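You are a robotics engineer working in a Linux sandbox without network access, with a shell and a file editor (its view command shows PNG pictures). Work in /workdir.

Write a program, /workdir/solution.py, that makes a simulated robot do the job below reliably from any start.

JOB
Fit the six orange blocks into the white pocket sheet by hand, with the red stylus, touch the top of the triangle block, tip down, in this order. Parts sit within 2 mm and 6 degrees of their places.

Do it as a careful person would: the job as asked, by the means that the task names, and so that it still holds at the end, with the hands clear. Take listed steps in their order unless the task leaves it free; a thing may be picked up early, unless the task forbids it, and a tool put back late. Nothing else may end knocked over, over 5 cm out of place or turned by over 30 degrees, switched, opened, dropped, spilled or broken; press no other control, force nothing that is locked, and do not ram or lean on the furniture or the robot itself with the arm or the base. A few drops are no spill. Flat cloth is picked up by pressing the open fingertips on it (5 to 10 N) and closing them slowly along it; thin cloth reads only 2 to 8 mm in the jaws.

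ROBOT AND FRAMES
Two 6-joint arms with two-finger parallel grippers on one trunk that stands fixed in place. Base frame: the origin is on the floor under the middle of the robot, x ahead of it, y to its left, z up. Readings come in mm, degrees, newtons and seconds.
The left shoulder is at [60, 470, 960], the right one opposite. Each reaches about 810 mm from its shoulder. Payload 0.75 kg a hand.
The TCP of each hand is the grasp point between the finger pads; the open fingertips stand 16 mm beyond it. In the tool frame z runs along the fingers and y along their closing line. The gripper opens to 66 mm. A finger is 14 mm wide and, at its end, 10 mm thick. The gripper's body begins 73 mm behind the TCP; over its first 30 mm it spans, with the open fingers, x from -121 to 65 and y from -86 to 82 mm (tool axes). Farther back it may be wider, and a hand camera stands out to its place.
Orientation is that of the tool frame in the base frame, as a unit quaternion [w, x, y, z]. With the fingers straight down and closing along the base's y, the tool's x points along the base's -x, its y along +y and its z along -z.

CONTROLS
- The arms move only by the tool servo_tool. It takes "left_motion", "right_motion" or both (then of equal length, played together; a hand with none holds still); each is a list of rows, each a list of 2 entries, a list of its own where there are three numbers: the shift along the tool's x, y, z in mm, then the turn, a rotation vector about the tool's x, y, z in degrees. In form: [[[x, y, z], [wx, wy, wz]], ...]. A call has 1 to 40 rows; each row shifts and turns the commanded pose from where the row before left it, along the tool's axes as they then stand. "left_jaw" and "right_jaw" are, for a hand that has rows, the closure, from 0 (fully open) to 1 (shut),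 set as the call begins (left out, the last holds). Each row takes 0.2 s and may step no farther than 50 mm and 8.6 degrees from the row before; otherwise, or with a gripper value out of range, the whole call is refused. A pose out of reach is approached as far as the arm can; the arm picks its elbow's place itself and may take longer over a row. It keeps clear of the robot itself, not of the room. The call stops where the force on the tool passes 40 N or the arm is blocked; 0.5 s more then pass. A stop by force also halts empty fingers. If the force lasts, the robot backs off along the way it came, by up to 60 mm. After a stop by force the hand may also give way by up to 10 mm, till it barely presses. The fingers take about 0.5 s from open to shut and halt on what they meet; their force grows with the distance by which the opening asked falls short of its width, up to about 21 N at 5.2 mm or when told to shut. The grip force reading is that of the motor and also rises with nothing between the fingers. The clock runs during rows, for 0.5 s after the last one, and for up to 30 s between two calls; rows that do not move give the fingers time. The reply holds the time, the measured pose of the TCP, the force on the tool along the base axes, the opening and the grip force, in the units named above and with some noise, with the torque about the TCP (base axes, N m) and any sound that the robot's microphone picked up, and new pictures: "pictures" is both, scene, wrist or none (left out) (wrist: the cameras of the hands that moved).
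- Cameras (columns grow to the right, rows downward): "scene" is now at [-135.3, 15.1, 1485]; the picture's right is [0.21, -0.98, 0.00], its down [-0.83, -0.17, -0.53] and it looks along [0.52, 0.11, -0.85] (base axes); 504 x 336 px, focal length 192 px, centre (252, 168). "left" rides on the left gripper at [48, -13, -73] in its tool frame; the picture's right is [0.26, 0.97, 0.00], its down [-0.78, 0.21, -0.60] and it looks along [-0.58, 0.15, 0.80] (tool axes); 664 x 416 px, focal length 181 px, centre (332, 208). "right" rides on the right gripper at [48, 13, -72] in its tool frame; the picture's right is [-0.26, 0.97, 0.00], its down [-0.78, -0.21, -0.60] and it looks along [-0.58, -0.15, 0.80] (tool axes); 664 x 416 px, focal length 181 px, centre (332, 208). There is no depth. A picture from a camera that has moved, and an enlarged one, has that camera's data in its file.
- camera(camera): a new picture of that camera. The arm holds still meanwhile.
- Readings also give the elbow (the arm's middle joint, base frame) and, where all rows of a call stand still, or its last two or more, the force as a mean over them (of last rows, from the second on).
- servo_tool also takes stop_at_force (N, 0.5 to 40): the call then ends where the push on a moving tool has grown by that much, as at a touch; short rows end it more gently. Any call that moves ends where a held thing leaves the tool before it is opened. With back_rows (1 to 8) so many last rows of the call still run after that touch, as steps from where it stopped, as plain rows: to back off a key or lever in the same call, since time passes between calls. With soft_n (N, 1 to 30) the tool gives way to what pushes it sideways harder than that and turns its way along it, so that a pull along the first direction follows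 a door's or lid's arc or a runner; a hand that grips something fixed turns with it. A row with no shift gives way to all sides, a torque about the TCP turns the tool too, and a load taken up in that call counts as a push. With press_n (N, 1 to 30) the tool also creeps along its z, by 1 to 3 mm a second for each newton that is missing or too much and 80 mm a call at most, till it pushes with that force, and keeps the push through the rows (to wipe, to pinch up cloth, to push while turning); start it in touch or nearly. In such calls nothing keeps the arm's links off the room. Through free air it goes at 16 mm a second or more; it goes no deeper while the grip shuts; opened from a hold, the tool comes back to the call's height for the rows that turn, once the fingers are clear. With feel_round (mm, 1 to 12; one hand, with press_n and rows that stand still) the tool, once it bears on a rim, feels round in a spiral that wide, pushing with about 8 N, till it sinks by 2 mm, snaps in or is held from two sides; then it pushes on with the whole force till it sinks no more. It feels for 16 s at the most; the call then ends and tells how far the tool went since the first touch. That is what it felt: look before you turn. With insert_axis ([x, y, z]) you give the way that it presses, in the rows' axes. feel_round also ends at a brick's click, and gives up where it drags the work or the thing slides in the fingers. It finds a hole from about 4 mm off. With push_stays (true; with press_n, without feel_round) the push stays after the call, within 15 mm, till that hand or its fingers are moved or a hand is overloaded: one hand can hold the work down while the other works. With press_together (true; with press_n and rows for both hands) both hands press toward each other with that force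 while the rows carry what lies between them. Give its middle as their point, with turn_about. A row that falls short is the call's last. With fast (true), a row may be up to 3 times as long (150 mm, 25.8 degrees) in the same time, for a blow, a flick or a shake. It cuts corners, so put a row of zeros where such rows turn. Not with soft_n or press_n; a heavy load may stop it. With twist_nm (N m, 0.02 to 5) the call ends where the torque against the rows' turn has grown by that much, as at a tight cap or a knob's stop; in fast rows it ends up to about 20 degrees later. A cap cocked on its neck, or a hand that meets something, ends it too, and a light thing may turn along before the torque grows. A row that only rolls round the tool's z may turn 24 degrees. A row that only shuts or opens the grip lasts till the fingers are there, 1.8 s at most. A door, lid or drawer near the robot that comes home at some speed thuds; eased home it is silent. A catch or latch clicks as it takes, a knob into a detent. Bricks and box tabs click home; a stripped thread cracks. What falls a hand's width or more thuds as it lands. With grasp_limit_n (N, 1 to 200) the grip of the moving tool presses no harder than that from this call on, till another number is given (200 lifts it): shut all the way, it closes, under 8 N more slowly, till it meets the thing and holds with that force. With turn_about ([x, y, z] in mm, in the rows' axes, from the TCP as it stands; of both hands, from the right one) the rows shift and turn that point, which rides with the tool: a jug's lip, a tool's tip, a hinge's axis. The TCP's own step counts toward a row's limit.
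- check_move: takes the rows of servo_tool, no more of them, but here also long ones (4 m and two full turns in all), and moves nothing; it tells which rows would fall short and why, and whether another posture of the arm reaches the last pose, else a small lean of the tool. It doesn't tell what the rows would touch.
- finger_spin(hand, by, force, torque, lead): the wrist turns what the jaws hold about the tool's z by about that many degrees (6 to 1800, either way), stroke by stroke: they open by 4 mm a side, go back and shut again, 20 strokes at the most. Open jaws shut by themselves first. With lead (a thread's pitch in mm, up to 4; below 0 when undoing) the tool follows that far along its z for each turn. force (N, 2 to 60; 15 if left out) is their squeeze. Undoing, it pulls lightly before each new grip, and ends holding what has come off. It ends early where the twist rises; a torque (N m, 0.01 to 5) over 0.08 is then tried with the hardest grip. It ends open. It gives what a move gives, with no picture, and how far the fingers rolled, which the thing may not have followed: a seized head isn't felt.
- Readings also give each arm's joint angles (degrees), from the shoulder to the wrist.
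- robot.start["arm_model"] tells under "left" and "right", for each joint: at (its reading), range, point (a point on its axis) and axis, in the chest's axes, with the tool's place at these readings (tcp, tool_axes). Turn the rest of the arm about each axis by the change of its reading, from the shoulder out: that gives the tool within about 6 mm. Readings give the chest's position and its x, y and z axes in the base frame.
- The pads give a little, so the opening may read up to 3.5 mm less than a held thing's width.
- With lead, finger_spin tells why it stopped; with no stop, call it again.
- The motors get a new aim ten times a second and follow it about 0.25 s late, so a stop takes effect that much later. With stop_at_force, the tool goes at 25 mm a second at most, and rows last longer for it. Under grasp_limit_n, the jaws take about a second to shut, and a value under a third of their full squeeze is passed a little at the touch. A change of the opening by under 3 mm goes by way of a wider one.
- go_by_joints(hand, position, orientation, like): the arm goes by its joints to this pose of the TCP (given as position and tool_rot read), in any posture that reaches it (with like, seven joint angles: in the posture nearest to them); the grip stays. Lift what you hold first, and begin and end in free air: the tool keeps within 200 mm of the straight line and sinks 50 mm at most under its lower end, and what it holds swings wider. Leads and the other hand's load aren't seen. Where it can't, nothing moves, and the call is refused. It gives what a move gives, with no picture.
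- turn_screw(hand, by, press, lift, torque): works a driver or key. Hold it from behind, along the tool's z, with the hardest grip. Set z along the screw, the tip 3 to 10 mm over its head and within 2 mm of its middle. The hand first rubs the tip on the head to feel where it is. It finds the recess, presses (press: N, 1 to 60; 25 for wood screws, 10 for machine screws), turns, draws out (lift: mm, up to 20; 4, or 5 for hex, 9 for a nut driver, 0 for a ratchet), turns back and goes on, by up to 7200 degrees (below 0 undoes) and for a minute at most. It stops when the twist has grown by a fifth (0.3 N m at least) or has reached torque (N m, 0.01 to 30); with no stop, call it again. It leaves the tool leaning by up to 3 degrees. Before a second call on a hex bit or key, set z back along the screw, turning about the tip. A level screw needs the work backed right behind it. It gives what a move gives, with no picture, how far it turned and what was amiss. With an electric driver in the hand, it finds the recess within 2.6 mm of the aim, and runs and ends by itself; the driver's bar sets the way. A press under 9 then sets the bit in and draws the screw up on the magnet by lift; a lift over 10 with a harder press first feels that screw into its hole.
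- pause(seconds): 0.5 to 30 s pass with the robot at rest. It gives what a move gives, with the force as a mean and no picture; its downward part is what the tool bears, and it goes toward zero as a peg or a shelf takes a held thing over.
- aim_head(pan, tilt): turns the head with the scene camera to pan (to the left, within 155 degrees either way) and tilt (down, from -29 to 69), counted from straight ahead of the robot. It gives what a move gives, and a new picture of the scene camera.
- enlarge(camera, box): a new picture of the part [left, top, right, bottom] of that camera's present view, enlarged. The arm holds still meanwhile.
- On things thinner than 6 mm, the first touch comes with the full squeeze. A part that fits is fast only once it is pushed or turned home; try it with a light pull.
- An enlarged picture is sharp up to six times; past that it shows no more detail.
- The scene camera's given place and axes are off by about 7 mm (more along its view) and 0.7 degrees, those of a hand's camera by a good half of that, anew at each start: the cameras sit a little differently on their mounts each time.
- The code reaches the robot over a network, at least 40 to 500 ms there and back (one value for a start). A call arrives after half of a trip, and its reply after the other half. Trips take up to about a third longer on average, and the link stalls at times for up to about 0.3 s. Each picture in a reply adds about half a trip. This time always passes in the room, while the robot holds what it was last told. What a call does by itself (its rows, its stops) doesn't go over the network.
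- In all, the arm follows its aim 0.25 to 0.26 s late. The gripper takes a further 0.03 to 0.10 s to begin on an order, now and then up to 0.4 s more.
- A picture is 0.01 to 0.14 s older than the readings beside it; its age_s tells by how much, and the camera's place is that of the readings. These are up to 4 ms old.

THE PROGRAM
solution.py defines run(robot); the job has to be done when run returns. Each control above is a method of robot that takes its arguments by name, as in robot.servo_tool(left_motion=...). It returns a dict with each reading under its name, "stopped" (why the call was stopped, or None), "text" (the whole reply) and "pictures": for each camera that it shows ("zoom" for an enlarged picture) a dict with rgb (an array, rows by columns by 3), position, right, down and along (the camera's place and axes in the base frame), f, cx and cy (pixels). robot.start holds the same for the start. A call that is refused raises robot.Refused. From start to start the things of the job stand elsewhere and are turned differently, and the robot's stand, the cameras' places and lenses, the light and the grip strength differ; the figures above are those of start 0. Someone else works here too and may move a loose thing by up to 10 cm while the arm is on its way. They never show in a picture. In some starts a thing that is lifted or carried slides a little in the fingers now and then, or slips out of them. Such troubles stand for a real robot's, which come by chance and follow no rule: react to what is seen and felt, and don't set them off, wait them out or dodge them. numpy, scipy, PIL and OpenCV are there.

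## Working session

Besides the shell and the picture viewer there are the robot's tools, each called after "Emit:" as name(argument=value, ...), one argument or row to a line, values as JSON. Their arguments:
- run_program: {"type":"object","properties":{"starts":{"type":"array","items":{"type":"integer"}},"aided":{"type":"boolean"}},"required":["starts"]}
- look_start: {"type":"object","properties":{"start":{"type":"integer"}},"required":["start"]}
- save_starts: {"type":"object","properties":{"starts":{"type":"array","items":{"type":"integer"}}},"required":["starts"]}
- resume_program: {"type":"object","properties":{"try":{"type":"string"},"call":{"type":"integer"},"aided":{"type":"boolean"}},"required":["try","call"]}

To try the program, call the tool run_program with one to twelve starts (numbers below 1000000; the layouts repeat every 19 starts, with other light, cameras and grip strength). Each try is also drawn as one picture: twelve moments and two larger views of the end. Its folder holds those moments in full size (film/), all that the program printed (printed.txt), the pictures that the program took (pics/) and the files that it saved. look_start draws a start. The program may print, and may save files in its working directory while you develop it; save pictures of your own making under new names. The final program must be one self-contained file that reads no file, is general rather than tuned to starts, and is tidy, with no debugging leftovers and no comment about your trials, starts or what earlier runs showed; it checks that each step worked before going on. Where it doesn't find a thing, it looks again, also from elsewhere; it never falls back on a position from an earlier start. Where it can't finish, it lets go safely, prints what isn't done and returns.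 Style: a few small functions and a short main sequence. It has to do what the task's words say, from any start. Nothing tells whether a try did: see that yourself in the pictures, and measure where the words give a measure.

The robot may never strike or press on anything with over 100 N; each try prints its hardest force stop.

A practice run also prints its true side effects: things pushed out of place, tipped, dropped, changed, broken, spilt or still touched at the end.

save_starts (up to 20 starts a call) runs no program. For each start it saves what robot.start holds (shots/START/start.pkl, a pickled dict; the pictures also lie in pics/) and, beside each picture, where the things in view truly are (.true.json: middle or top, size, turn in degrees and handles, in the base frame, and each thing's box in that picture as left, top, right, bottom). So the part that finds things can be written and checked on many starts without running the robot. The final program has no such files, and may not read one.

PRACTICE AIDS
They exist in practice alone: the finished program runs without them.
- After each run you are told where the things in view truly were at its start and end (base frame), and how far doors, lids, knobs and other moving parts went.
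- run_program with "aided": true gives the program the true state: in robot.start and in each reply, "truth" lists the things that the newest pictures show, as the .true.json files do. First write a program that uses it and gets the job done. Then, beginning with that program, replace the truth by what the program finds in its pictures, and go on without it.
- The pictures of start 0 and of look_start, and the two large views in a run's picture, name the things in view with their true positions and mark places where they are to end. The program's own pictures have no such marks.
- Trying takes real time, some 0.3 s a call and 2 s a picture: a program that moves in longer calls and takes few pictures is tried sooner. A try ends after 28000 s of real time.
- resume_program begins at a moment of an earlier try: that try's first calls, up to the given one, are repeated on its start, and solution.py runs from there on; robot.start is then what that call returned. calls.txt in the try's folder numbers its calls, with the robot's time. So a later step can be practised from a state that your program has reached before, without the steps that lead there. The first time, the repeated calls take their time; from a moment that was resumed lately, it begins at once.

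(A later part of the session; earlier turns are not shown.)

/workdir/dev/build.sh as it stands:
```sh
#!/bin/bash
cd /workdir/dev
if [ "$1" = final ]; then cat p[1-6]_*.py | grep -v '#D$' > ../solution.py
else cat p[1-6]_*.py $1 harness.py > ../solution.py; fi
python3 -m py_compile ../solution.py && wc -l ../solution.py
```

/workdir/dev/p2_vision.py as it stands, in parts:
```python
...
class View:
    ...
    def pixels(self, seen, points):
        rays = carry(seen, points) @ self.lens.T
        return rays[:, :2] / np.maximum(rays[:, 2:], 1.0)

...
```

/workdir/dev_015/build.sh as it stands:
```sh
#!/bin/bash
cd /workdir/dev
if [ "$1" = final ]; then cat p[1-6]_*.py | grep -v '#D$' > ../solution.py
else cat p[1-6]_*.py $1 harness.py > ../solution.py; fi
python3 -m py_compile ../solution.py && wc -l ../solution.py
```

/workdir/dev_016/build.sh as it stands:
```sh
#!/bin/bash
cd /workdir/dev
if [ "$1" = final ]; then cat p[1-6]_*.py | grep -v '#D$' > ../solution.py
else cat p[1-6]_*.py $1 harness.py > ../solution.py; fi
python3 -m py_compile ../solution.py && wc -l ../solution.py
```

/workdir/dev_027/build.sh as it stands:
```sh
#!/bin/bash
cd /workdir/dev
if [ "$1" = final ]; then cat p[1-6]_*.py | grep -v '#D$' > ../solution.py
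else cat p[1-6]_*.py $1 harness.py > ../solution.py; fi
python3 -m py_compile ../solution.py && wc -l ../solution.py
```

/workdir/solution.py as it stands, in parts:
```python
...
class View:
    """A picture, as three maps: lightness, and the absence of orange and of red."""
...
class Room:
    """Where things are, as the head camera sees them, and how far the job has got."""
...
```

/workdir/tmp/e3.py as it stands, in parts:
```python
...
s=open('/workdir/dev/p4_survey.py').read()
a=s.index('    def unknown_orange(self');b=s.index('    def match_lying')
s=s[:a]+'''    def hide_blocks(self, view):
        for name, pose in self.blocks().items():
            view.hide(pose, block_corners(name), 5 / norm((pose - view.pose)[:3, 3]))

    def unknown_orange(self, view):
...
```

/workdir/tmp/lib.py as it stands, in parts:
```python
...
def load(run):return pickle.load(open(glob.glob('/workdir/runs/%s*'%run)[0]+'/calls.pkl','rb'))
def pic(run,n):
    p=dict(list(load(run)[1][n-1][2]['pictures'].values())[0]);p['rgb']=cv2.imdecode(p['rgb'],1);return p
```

```bash
cd /workdir; cat dev/p6_skills.py; cat dev/harness.py
```

```text
# ---------------------------------------------------------------- moving and looking

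def travel(arm, goal, ground):
    """Rise, cross and sink to a pose, going no higher than it takes to clear everything."""
    last = arm.posture(goal)
    way = np.array([arm.tool(between(arm.joints, last, share)) for share in np.linspace(0, 1, 60)])
    lack = 11 - ground.headroom(way, np.vstack([BODY, finger_points(arm.gap), arm.load]), 16)
    level = (way[:, 2, 3] + lack)[lack > 0].max(initial=0)
    for pose in (arm.tool(), goal):
        if pose[2, 3] < level - 1:
            arm.move(raised(pose, level - pose[2, 3]))
    arm.move(goal)


def parking(arm):
    return frame(arm.shoulder + [250, 0, 70]) @ pointing(0)


def park(room, arm):
    travel(arm, parking(arm), Ground(room))
    arm.anchor()


def viewpoint(room, arm, place, height, turn):
    """A pose in reach from which the hand's camera sees a place on the table."""
    way = (place - arm.shoulder)[:2]
    x, y = arm.shoulder[:2] + way * min(1 - 60 / norm(way), 590 / norm(way))
    return flat(x, y, room.table + height, np.arctan2(way[1], way[0]) + turn * DEG) @ pointing(15 * DEG)


def see_fingertips(arm):
    """Find where the camera sits on the hand, from the fingertips before a light ground."""
    view = arm.look(carry(arm.tool(), FINGER_TIP + at_height(rectangle(60, arm.gap + 50), -10)))
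    view.hidden[:] = 0
    model = fingers_model(arm.gap)
    guesses = [inv(arm.eye()) @ frame(FINGER_TIP + [0, 0, z]) for z in range(-12, 13, 2)]
    starts = [seen for _, seen in scan(view, relief(view, 25), model, guesses, 14, 0.5)[:2]]
    return arm.calibrate(view, model, lambda errors: inv(arm.eye(errors)) @ frame(FINGER_TIP), starts, 0.5)


def see_sheet(room, arm, span=15):
    """Correct the arm's errors by the sheet, which is searched for within the span."""
    view = arm.look(carry(room.sheet, at_height(grown(SHEET, 5 + span / 2), 0)))
    view.hide_colour(np.minimum(view.orange, view.red))
    guesses = [inv(view.pose) @ room.sheet @ flat(0, 0, z * span / 4, yaw * DEG)
               for yaw in np.arange(-span / 5, span / 5 + 1, 1.5) for z in (-1, 0, 1)]
    starts = [None] + [seen for _, seen in scan(view, relief(view, 10), sheet_sketch, guesses, span, 2.0)[:2]]

    def seen_with(errors):
        return inv(arm.tool(errors=errors) @ arm.eye(errors)) @ room.sheet
    return arm.calibrate(view, sheet_model, seen_with, starts, 0.65)


def see_block(arm, name, pose, span):
    """Where a block that is expected near this pose lies, by the hand's camera."""
    view = arm.look(ball(raised(pose, 9)[:3, 3], 32 + span))
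    guesses = [pose @ flat(0, 0, z * span / 3, yaw * DEG) for yaw in range(-12, 13, 4) for z in range(3)]
    share, found = match(view, view.orange, block_corners(name), guesses, span)
    log("  see %s %.2f" % (name, share), (found - pose)[:3, 3], twist(inv(pose) @ found)[3:] / DEG)  #D
    draw(view, solid(block_corners(name)), inv(view.pose) @ found, "blk")  #D
    if share < 0.6:
        raise Trouble(f"the {name} block is not where it was seen")
    return found


def see_stand(arm, pose, span):
    """Where the stand is, by the hand's camera; if that does not make it out, the expected pose."""
    view = arm.look(np.vstack([ball(pose[:3, 3], 40 + span), ball(arm.tool()[:3, 3], 5)]))
    view.hide_colour(view.red)
    share, found = search(view, view.light, stand_model, pose, span, signed=False)
    log("  see stand %.2f" % share, (found - pose)[:3, 3])  #D
    draw(view, stand_model, inv(view.pose) @ found, "stand")  #D
    return found if share > 0.55 else pose


def see_stylus(arm, pose, span):
    """Where the stylus stands or lies, by the hand's camera."""
    view = arm.look(np.vstack([ball(end, 15 + span) for end in carry(pose, [(0, 0, 10), (0, 0, 95)])]))
    share, found = search(view, view.red, solid(stylus_corners(upright(pose))), pose, span)
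    log("  see stylus %.2f" % share, (found - pose)[:3, 3], twist(inv(pose) @ found)[3:] / DEG)  #D
    draw(view, solid(stylus_corners(upright(pose))), inv(view.pose) @ found, "sty")  #D
    if share < 0.45:
        raise Trouble("the stylus is not where it was seen")
    return found


def see_held(room, arm, name):
    """Find the thing between the fingers anew, since it may have slid."""
    corners = stylus_corners() if name == "stylus" else block_corners(name)
    view = arm.look(np.vstack([ball(point, 12) for point in carry(arm.tool() @ arm.held(), corners)]))
    for other, pose in room.blocks().items():
        if name not in (other, "stylus"):
            view.hide(pose, block_corners(other))
    image = view.red if name == "stylus" else view.orange
    starts = [inv(view.pose) @ raised(view.pose @ arm.in_view, -slide) for slide in (0, 4, 8)]
    best = fit_solid(view, image, corners, starts, (8, 40))
    log("  held %s %.2f gap %.1f" % (name, best.share, arm.gap), twist(inv(arm.in_view) @ best.seen) / [1, 1, 1, DEG, DEG, DEG])  #D
    draw(view, solid(corners), best.seen, "held")  #D
    if best.share < 0.55 or arm.gap < 6:
        raise Trouble(f"the {name} is not in the fingers")
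    arm.hold(arm.eye() @ best.seen, corners)


def learn_errors(room, arm):
    """Learn the errors of the arm and of its camera's mount."""
    arm.grip(44)
    fingertips = sheets = 0
    for height, turn in ((170, 0), (150, 25), (150, -25), (190, 10), (140, -10)):
        travel(arm, viewpoint(room, arm, room.sheet[:3, 3], height, turn), Ground(room))
        fingertips += see_fingertips(arm)
        sheets += see_sheet(room, arm, 60)
        if min(fingertips, sheets) >= 2:
            break
    park(room, arm)
    log("errors", arm.errors[:6] / DEG, arm.errors[6:12], arm.errors[12:] / DEG)  #D
    if not (fingertips and sheets):
        raise Trouble(f"the {arm.side} hand's camera does not make out its fingers and the sheet")


def look_out(room, place, height):
    """Search round a place with the camera of the nearer hand."""
    log("LOOKOUT", place)  #D
    arm = min(room.arms, key=lambda arm: norm(arm.shoulder - place))
    arm.grip(FULL_GAP)
    travel(arm, viewpoint(room, arm, place, height, 0), Ground(room))
    see_sheet(room, arm, 30)
    room.find_things(arm, arm.look())
    park(room, arm)


def look_round(room):
    """Survey the table with the head; look with the hands for what that does not show well."""
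    room.survey()
    if room.stylus is not None and not upright(room.stylus):
        middle, room.stylus = carry(room.stylus, [0, 0, STYLUS_LENGTH / 2]), None
        tried(room, look_out, room, middle, 150)
    for y in (-100, 100, -350, 350):
        if not room.all_seen():
            tried(room, look_out, room, np.array([400, y, room.table]), 220)


# ---------------------------------------------------------------- handling

def close_on(arm, grasp, pose, corners):
    """Sink from just above a thing and grip it."""
    goal = pose @ grasp.pose
    arm.sink(goal)
    above = (arm.tool() - goal)[2, 3]
    log("  sunk", (arm.tool() - goal)[:3, 3])  #D
    if above > 2:
        arm.sink(raised(goal, 0.5 - above))
        log("  sunk", (arm.tool() - goal)[:3, 3])  #D
    elif above < -2:
        arm.settle(goal, 1.5)
        log("  sunk", (arm.tool() - goal)[:3, 3])  #D
    if (arm.tool() - goal)[2, 3] > 3.5:
        raise Trouble("the fingers landed on something")
    arm.grip(0)
    log("  gripped gap %.1f of %.1f" % (arm.gap, grasp.width), (arm.tool() - goal)[:3, 3])  #D
    if not -6 < arm.gap - grasp.width < 3:
        raise Trouble("the fingers did not close as planned")
    arm.hold(inv(arm.tool()) @ pose, corners)
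    arm.origin = arm.joints, arm.held()


def origin(arm):
    """The pose that the held thing was taken from."""
    joints, held = arm.origin
    return arm.tool(joints) @ held


def let_go(arm, grasp):
    arm.grip(max(arm.gap + 4, grasp.width + 10))
    arm.hold(None)
    arm.move(raised(arm.tool(), 30), 10)


def bring(room, arm, name, target, height):
    travel(arm, raised(target, height) @ inv(arm.held()), Ground(room, name))


def hover(room, arm, name, target, height, within):
    """Hold the thing just over its place, by where it now lies in the fingers."""
    see_held(room, arm, name)
    arm.settle(raised(target, height) @ inv(arm.held()), within)


def hover_on_sheet(room, arm, name, target, height, within):
    if not (see_sheet(room, arm) or see_sheet(room, arm, 30)):
        raise Trouble("the sheet is not where it was seen")
    hover(room, arm, name, target, height, within)


def press(arm, target, depth):
    """Aim the held thing so far below its place; give how high above that place it comes to rest."""
    arm.sink(raised(target, -depth) @ inv(arm.held()))
    log("  pressed", depth, twist(inv(target) @ arm.tool() @ arm.held()) / [1, 1, 1, DEG, DEG, DEG])  #D
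    return (arm.tool() @ arm.held() - target)[2, 3]


def take_block(room, transfer):
    name, grasp = transfer.name, transfer.grasp
    arm, pose = grasp.arm, room.loose[name]
    arm.grip(transfer.opening)
    travel(arm, raised(pose @ grasp.pose, 35), Ground(room))
    for span, within in ((18, 4), (5, 2)):
        pose = see_block(arm, name, pose, span)
        arm.settle(raised(pose @ grasp.pose, 14), within)
    close_on(arm, grasp, pose, block_corners(name))
    see_held(room, arm, name)


def insert(room, arm, name, target):
    """Press the block into its pocket; where it stays on the rim, lift it and aim anew.
    From the second try on it need only be well inside the chamfer: once free, it slips in."""
    bring(room, arm, name, target, 28)
    hover_on_sheet(room, arm, name, target, POCKET_DEPTH + 6, 3)
    for low_enough in (3, 4.2, 4.2, 4.5, 4.5, 4.5):
        hover_on_sheet(room, arm, name, target, POCKET_DEPTH + 3.5, 1.0)
        if press(arm, target, 2.5) < low_enough:
            return
        arm.move(raised(target, POCKET_DEPTH + 7) @ inv(arm.held()), 5)
    raise Trouble(f"the {name} block does not go into its pocket")


def take_stylus(room, transfer):
    grasp, arm, pose = transfer.grasp, transfer.grasp.arm, room.stylus
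    arm.grip(transfer.opening)
    travel(arm, raised(pose @ grasp.pose, 60), Ground(room))
    for span, height, within in ((18, 50, 3), (5, 12, 1.5)):
        pose = see_stylus(arm, pose, span)
        arm.settle(raised(pose @ grasp.pose, height), within)
    close_on(arm, grasp, pose, stylus_corners())
    arm.move(raised(arm.tool(), TUBE_HEIGHT + 18), 5)
    see_held(room, arm, "stylus")
    # Unless it slid, its place in the fingers tells best where it stood.
    joints, gripped = arm.origin
    if norm((arm.held() - gripped)[:3, 3]) < 5:
        arm.origin = joints, arm.held()


def touch(room, arm, target):
    """Set the tip of the stylus on the triangle block: the arm stays behind its aim once it is there."""
    bring(room, arm, "stylus", target, 25)
    hover_on_sheet(room, arm, "stylus", target, 8, 2.5)
    for depth in (7, 10, 13):
        if press(arm, target, depth) + depth > 5:
            room.robot.pause(seconds=1)
            return
    raise Trouble("the stylus met nothing")


def put_back(room, arm, pose):
    """Set the stylus into the bore of its stand; where it stays on the rim, lift it and aim anew."""
    bring(room, arm, "stylus", pose, TUBE_HEIGHT + 25)
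    pose = see_stand(arm, pose, 8)
    hover(room, arm, "stylus", pose, TUBE_HEIGHT + 14, 2.5)
    for shift in [(0, 0), *arc(4, 6)]:
        target = see_stand(arm, flat(*shift, 0) @ pose, 4)
        hover(room, arm, "stylus", target, TUBE_HEIGHT + 6, 1.5)
        if press(arm, raised(target, TUBE_HEIGHT - 12), 0) < 6 and press(arm, target, 2) < 15:
            return
        arm.move(raised(target, TUBE_HEIGHT + 14) @ inv(arm.held()), 5)
    raise Trouble("the stylus does not go into its stand")


def use_stylus(room, grasp, target):
    if not room.touched:
        touch(room, grasp.arm, target)
        room.touched = True
    grasp = grasp._replace(pose=inv(grasp.arm.held()))
    _, home = easiest(Ground(room, "stylus"), grasp, turned(room.stand, 60))
    put_back(room, grasp.arm, origin(grasp.arm) if upright(room.stylus) else home)


def set_down(room, arm, name, target):
    bring(room, arm, name, target, 28)
    see_sheet(room, arm)
    hover(room, arm, name, target, 8, 2.5)
    press(arm, target, 3)


def carry_out(room, transfer):
    name, arm, target = transfer.name, transfer.grasp.arm, transfer.target
    (take_stylus if name == "stylus" else take_block)(room, transfer)
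    if transfer.relayed:
        set_down(room, arm, name, target)
    elif name == "stylus":
        use_stylus(room, transfer.grasp, target)
    else:
        insert(room, arm, name, target)
    if name != "stylus":
        room.loose[name] = target


def take_back(room, arm, name):
    """Set a thing that is still in the fingers down where it was taken from."""
    if len(arm.load) and arm.gap > 6:
        clear = TUBE_HEIGHT + 15 if name == "stylus" else 15
        bring(room, arm, name, origin(arm), clear + 10)
        arm.settle(raised(origin(arm), clear) @ inv(arm.held()), 2)
        press(arm, origin(arm), 1)


def tried(room, action, *arguments):
    """Whether a step went through; if not, say why."""
    try:
        action(*arguments)
    except (Trouble, room.robot.Refused) as trouble:
        log("TROUBLE", trouble)  #D
        print("Trouble:", trouble)
        return False
    return True


# ---------------------------------------------------------------- the job

def get_ready(room):
    for arm in room.arms:
        arm.anchor()
        arm.move(parking(arm))
    room.survey()
    for arm in room.arms:
        learn_errors(room, arm)


def next_step(room):
    """Move the next block or, once all sit, use the stylus; end with the hand empty and parked."""
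    transfer = plan(room)
    arm, pose = transfer.grasp.arm, room.loose.get(transfer.name, room.stylus)
    log("  from", pose[:3, 3], pose[:3, 2], transfer.grasp.pose[:3, 3])  #D
    log("PLAN", transfer.name, arm.side, "cost %.1f tilt %.0f" % (transfer.cost, np.arccos(-transfer.grasp.pose[2, 2]) / DEG), transfer.target[:3, 3], "relay" * transfer.relayed)  #D
    room.attempts.append(Attempt(transfer.name, arm, pose @ transfer.grasp.pose))
    if not tried(room, carry_out, room, transfer):
        tried(room, take_back, room, arm, transfer.name)
    tried(room, let_go, arm, transfer.grasp)
    if not tried(room, park, room, arm):
        park(room, arm)


def run(robot):
    room = Room(robot, [Arm(robot, side) for side in ("left", "right")])
    try:
        get_ready(room)
        look_round(room)
        while room.undone() and len(room.attempts) < 30:
            next_step(room)
            look_round(room)
    except (Trouble, robot.Refused) as trouble:
        print("Stopped:", trouble)
    print("Not done: " + ", ".join(room.undone()) if room.undone() else "Done.")
# development only: logging, recording and drawing
import pickle as _pk, time as _time, os as _os
np.set_printoptions(precision=2, suppress=True, linewidth=200)
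_calls = []
DRAW = False
def log(*a):
    if DRAW: print("[%d]" % len(_calls), *a)
    else:
        with open("log.txt", "a") as f: print("[%d]" % len(_calls), *a, file=f)
def draw(view, model, seen, tag):
    if not DRAW: return
    _pk.dump((len(_calls), seen, view.pose, view.hidden), open("/workdir/tmp/draw/%03d_%s.pkl" % (len(_calls), tag), "wb"))
    im = np.uint8(np.clip(np.exp(view.light / 130) - 60, 0, 255))
    im = np.dstack([im, im, np.uint8(np.clip(im - view.orange * .5 - view.red, 0, 255))])
    im[view.hidden > 0, 0] = np.maximum(im[view.hidden > 0, 0], 90)
    im = cv2.resize(im, None, fx=2, fy=2, interpolation=cv2.INTER_CUBIC)
    for u in view.pixels(seen, model(seen)[0]).clip(-999, 9999): cv2.circle(im, tuple(np.int32((u * 2 + .5) * 8)), 10, (0, 255, 0), -1, cv2.LINE_AA, 3)
    cv2.imwrite("/workdir/tmp/draw/%03d_%s.png" % (len(_calls), tag), im)
class _Recorder:
    def __init__(s, robot):
        s._r = robot; s.start = robot.start; s.Refused = robot.Refused; s.truth = None
        if s.start["time_s"] > 1 and not getattr(robot, "replay", False) is True:
            base = _pk.load(open("/workdir/runs/017_start2/calls.pkl", "rb"))[0]
            s.start = {"arm_model": base["arm_model"], **s.start, **robot.pause(seconds=0.5)}
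            s.start["pictures"] = {c: robot.camera(camera=c)["pictures"][c] for c in ("scene", "left", "right")}
        global _start; _start = s.start
    def __getattr__(s, name):
        def call(**k):
            r = getattr(s._r, name)(**k)
            if r.get("truth"): s.truth = r["truth"]
            rec = dict(r); rec["pictures"] = {c: {**p, "rgb": cv2.imencode(".png", p["rgb"])[1]} for c, p in r.get("pictures", {}).items()}
            _calls.append((name, k, rec))
            if r.get("stopped"): log("STOPPED", r["stopped"])
            return r
        return call
_run = run
def run(robot):
    t = _time.time()
    try: _run(_Recorder(robot))
    finally:
        print("real time %.0f s, calls %d, pictures %d" % (_time.time() - t, len(_calls), sum(len(c[2]["pictures"]) for c in _calls)))
        if not getattr(robot, "replay", False) is True: _pk.dump((_start, _calls), open("calls.pkl", "wb"))
```

```bash
cd /workdir; cat dev/replay.py; cat tmp/lib.py; cat tmp/u2.py; cat tmp/st.py; ls runs | tr '\n' ' '; ls tmp | tail -20
```

```text
import sys,pickle,cv2,os,glob,shutil
sys.path.insert(0,'/workdir');import solution as S
run=glob.glob('/workdir/runs/%s*'%sys.argv[1])[0]
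start,calls=pickle.load(open(run+'/calls.pkl','rb'))
class R:
    replay=True;Refused=type('Refused',(Exception,),{})
    def __init__(s):s.start=start;s.i=0
    def __getattr__(s,name):
        def call(**k):
            if s.i>=min(len(calls),int(sys.argv[2]) if len(sys.argv)>2 else 9999) or calls[s.i][0]!=name: print('replay diverges at',s.i,name);os._exit(0)
            r=dict(calls[s.i][2]);s.i+=1
            r['pictures']={c:{**p,'rgb':cv2.imdecode(p['rgb'],1)} for c,p in r['pictures'].items()};return r
        return call
shutil.rmtree('/workdir/tmp/draw',True);os.makedirs('/workdir/tmp/draw');S.DRAW=True
S.run(R())
import sys,pickle,cv2,glob,numpy as np,functools
sys.path.insert(0,'/workdir');import solution as S;from solution import *
@functools.lru_cache(3)
def load(run):return pickle.load(open(glob.glob('/workdir/runs/%s*'%run)[0]+'/calls.pkl','rb'))
def pic(run,n):
    p=dict(list(load(run)[1][n-1][2]['pictures'].values())[0]);p['rgb']=cv2.imdecode(p['rgb'],1);return p
from lib import *
ims=[]
for n in (110,112,268):
    p=pic('029_start33',n);v=View(p);rgb=p['rgb'].astype(np.float32)
    grey = rgb.mean(2);pale = (np.ptp(rgb, axis=2) < 0.3 * grey) & (grey > 60) & (rgb.max(2) < 250);white = np.median(rgb[pale], 0)
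    r,g,b=np.moveaxis(rgb * white.mean() / white, 2, 0);c=np.minimum(r-b,5*np.minimum(g-b,r-g))
    ims.append(np.vstack([np.uint8(-v.orange*2.5),np.uint8((c/(r+25)*400).clip(0,255))])[:,150:520])
    if n==112:print(white,[np.round([r[y,x],g[y,x],b[y,x]]).tolist() for x,y in((320,110),(330,250),(385,150),(395,200),(372,130))])
cv2.imwrite('a.png',np.hstack(ims))
import sys,glob,re
for d in sorted(glob.glob('/workdir/runs/%s*'%sys.argv[1])):
    print(d.split('/')[-1],end=': ');out=''
    for l in open(d+'/log.txt'):
        if 'PLAN' in l:w=l.split();out+=' |%s %s%s'%(w[2][:4],w[3][0],w[7])
        m=re.search(r'pressed (\S+) \[ *(\S+) +(\S+) +(\S+)',l)
        if m and m[1]!='3':out+=' (%.1f %.1f %.1f)'%tuple(map(float,m.groups()[1:]))
        if 'TROUBLE' in l:out+=' !'+l.split()[0]+' '.join(l.split()[2:9])
        if 'LOOKOUT' in l:out+=' LOOK'
    print(out)
002_start1 003_start0 004_start0 005_start0 006_start0 007_start0 008_start0 009_start0 010_start0 011_start0 012_start0 013_start0 013_start8 014_start0 015_start0 015_start4 016_start13 016_start17 016_start5 016_start9 017_start14 017_start17 017_start18 017_start2 018_start14 019_start14 020_start14 021_start10 021_start3 021_start6 021_start7 022_start11 022_start12 022_start15 022_start16 023_start16 024_start14 025_start14 026_start7 027_start1 027_start12 027_start7 027_start8 028_start19 028_start20 028_start21 028_start22 028_start23 028_start24 028_start25 028_start26 029_start27 029_start28 029_start29 029_start30 029_start31 029_start32 029_start33 029_start34 029_start35 029_start36 029_start37 030_start10 030_start27 030_start3 030_start4 r13.txt
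r4.txt
raw.png
s1.py
s2.py
s3.py
s4.py
s5.py
sh.py
sits.pkl
st.py
sub.py
t1.py
t2.py
t3.py
t5.py
t6.py
u1.py
u2.py
v.py
```

```bash
cd /workdir/tmp; cat > w1.py <<'EOF'
import sys,pickle,cv2,os,glob,importlib.util,numpy as np
cv2.setNumThreads(1)
run=glob.glob('/workdir/runs/%s*'%sys.argv[1])[0]
spec=importlib.util.spec_from_file_location('S',run+'/solution.py');S=importlib.util.module_from_spec(spec);spec.loader.exec_module(S)
start,calls=pickle.load(open(run+'/calls.pkl','rb'))
out=[]
class End(BaseException):pass
class R:
    replay=True;Refused=type('Refused',(Exception,),{})
    def __init__(s):s.start=start;s.i=0
    def __getattr__(s,name):
        def call(**k):
            if s.i>=len(calls) or calls[s.i][0]!=name: print('diverges',s.i);raise End()
            r=dict(calls[s.i][2]);s.i+=1
            r['pictures']={c:{**p,'rgb':cv2.imdecode(p['rgb'],1)} for c,p in r['pictures'].items()};return r
        return call
r=R();S.log=lambda *a:None
V=S.View.__init__
def init(s,p):V(s,p);s.n=r.i
S.View.__init__=init
fs=S.fit_solid
def fit_solid(view,image,corners,starts,reaches):
    res=fs(view,image,corners,starts,reaches)
    f=sys._getframe(1).f_code.co_name
    if f=='match':f=sys._getframe(2).f_code.co_name
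    out.append(dict(kind=f,n=view.n,red=image is view.red,corners=corners,starts=starts,reaches=reaches,hidden=np.packbits(view.hidden>0),share=res.share,seen=res.seen,pose=view.pose))
    return res
S.fit_solid=fit_solid
si=S.Room.sits
def sits(s,view,name):
    res=si(s,view,name);out.append(dict(kind='sits',n=view.n,name=name,res=res,pose=view.pose,sheet=s.sheet));return res
S.Room.sits=sits
try:S.run(r)
except End:pass
pickle.dump(out,open('/workdir/tmp/fits/%s.pkl'%run.split('/')[-1],'wb'));print(run,len(out))
EOF
mkdir -p fits; cd fits; time (ls /workdir/runs | grep -E '^02[89]' | OMP_NUM_THREADS=1 OPENBLAS_NUM_THREADS=1 timeout 570 xargs -P2 -n1 python3 ../w1.py)
```

```text
Trouble: the trapezoid block is not where it was seen
Done.
real time 96 s, calls 299, pictures 122
/workdir/runs/028_start19 264
Done.
real time 102 s, calls 315, pictures 131
/workdir/runs/028_start20 272
Done.
real time 80 s, calls 318, pictures 128
/workdir/runs/028_start21 250
Done.
real time 79 s, calls 304, pictures 126
/workdir/runs/028_start22 272
Done.
real time 92 s, calls 308, pictures 123
/workdir/runs/028_start23 253
Done.
real time 93 s, calls 318, pictures 126
/workdir/runs/028_start24 251
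Done.
real time 81 s, calls 293, pictures 114
/workdir/runs/028_start26 234
Trouble: the pentagon block is not where it was seen
Done.
real time 101 s, calls 329, pictures 133
/workdir/runs/028_start25 304
Trouble: the trapezoid block does not go into its pocket
Trouble: the trapezoid block does not go into its pocket
Trouble: the trapezoid block does not go into its pocket
Done.
real time 125 s, calls 478, pictures 186
/workdir/runs/029_start27 305
Trouble: the triangle block is not where it was seen
Trouble: the fingers landed on something
Trouble: the fingers landed on something
Done.
real time 141 s, calls 416, pictures 166
/workdir/runs/029_start28 351
real	9m30.036s
user	15m31.291s
sys	0m14.329s
```

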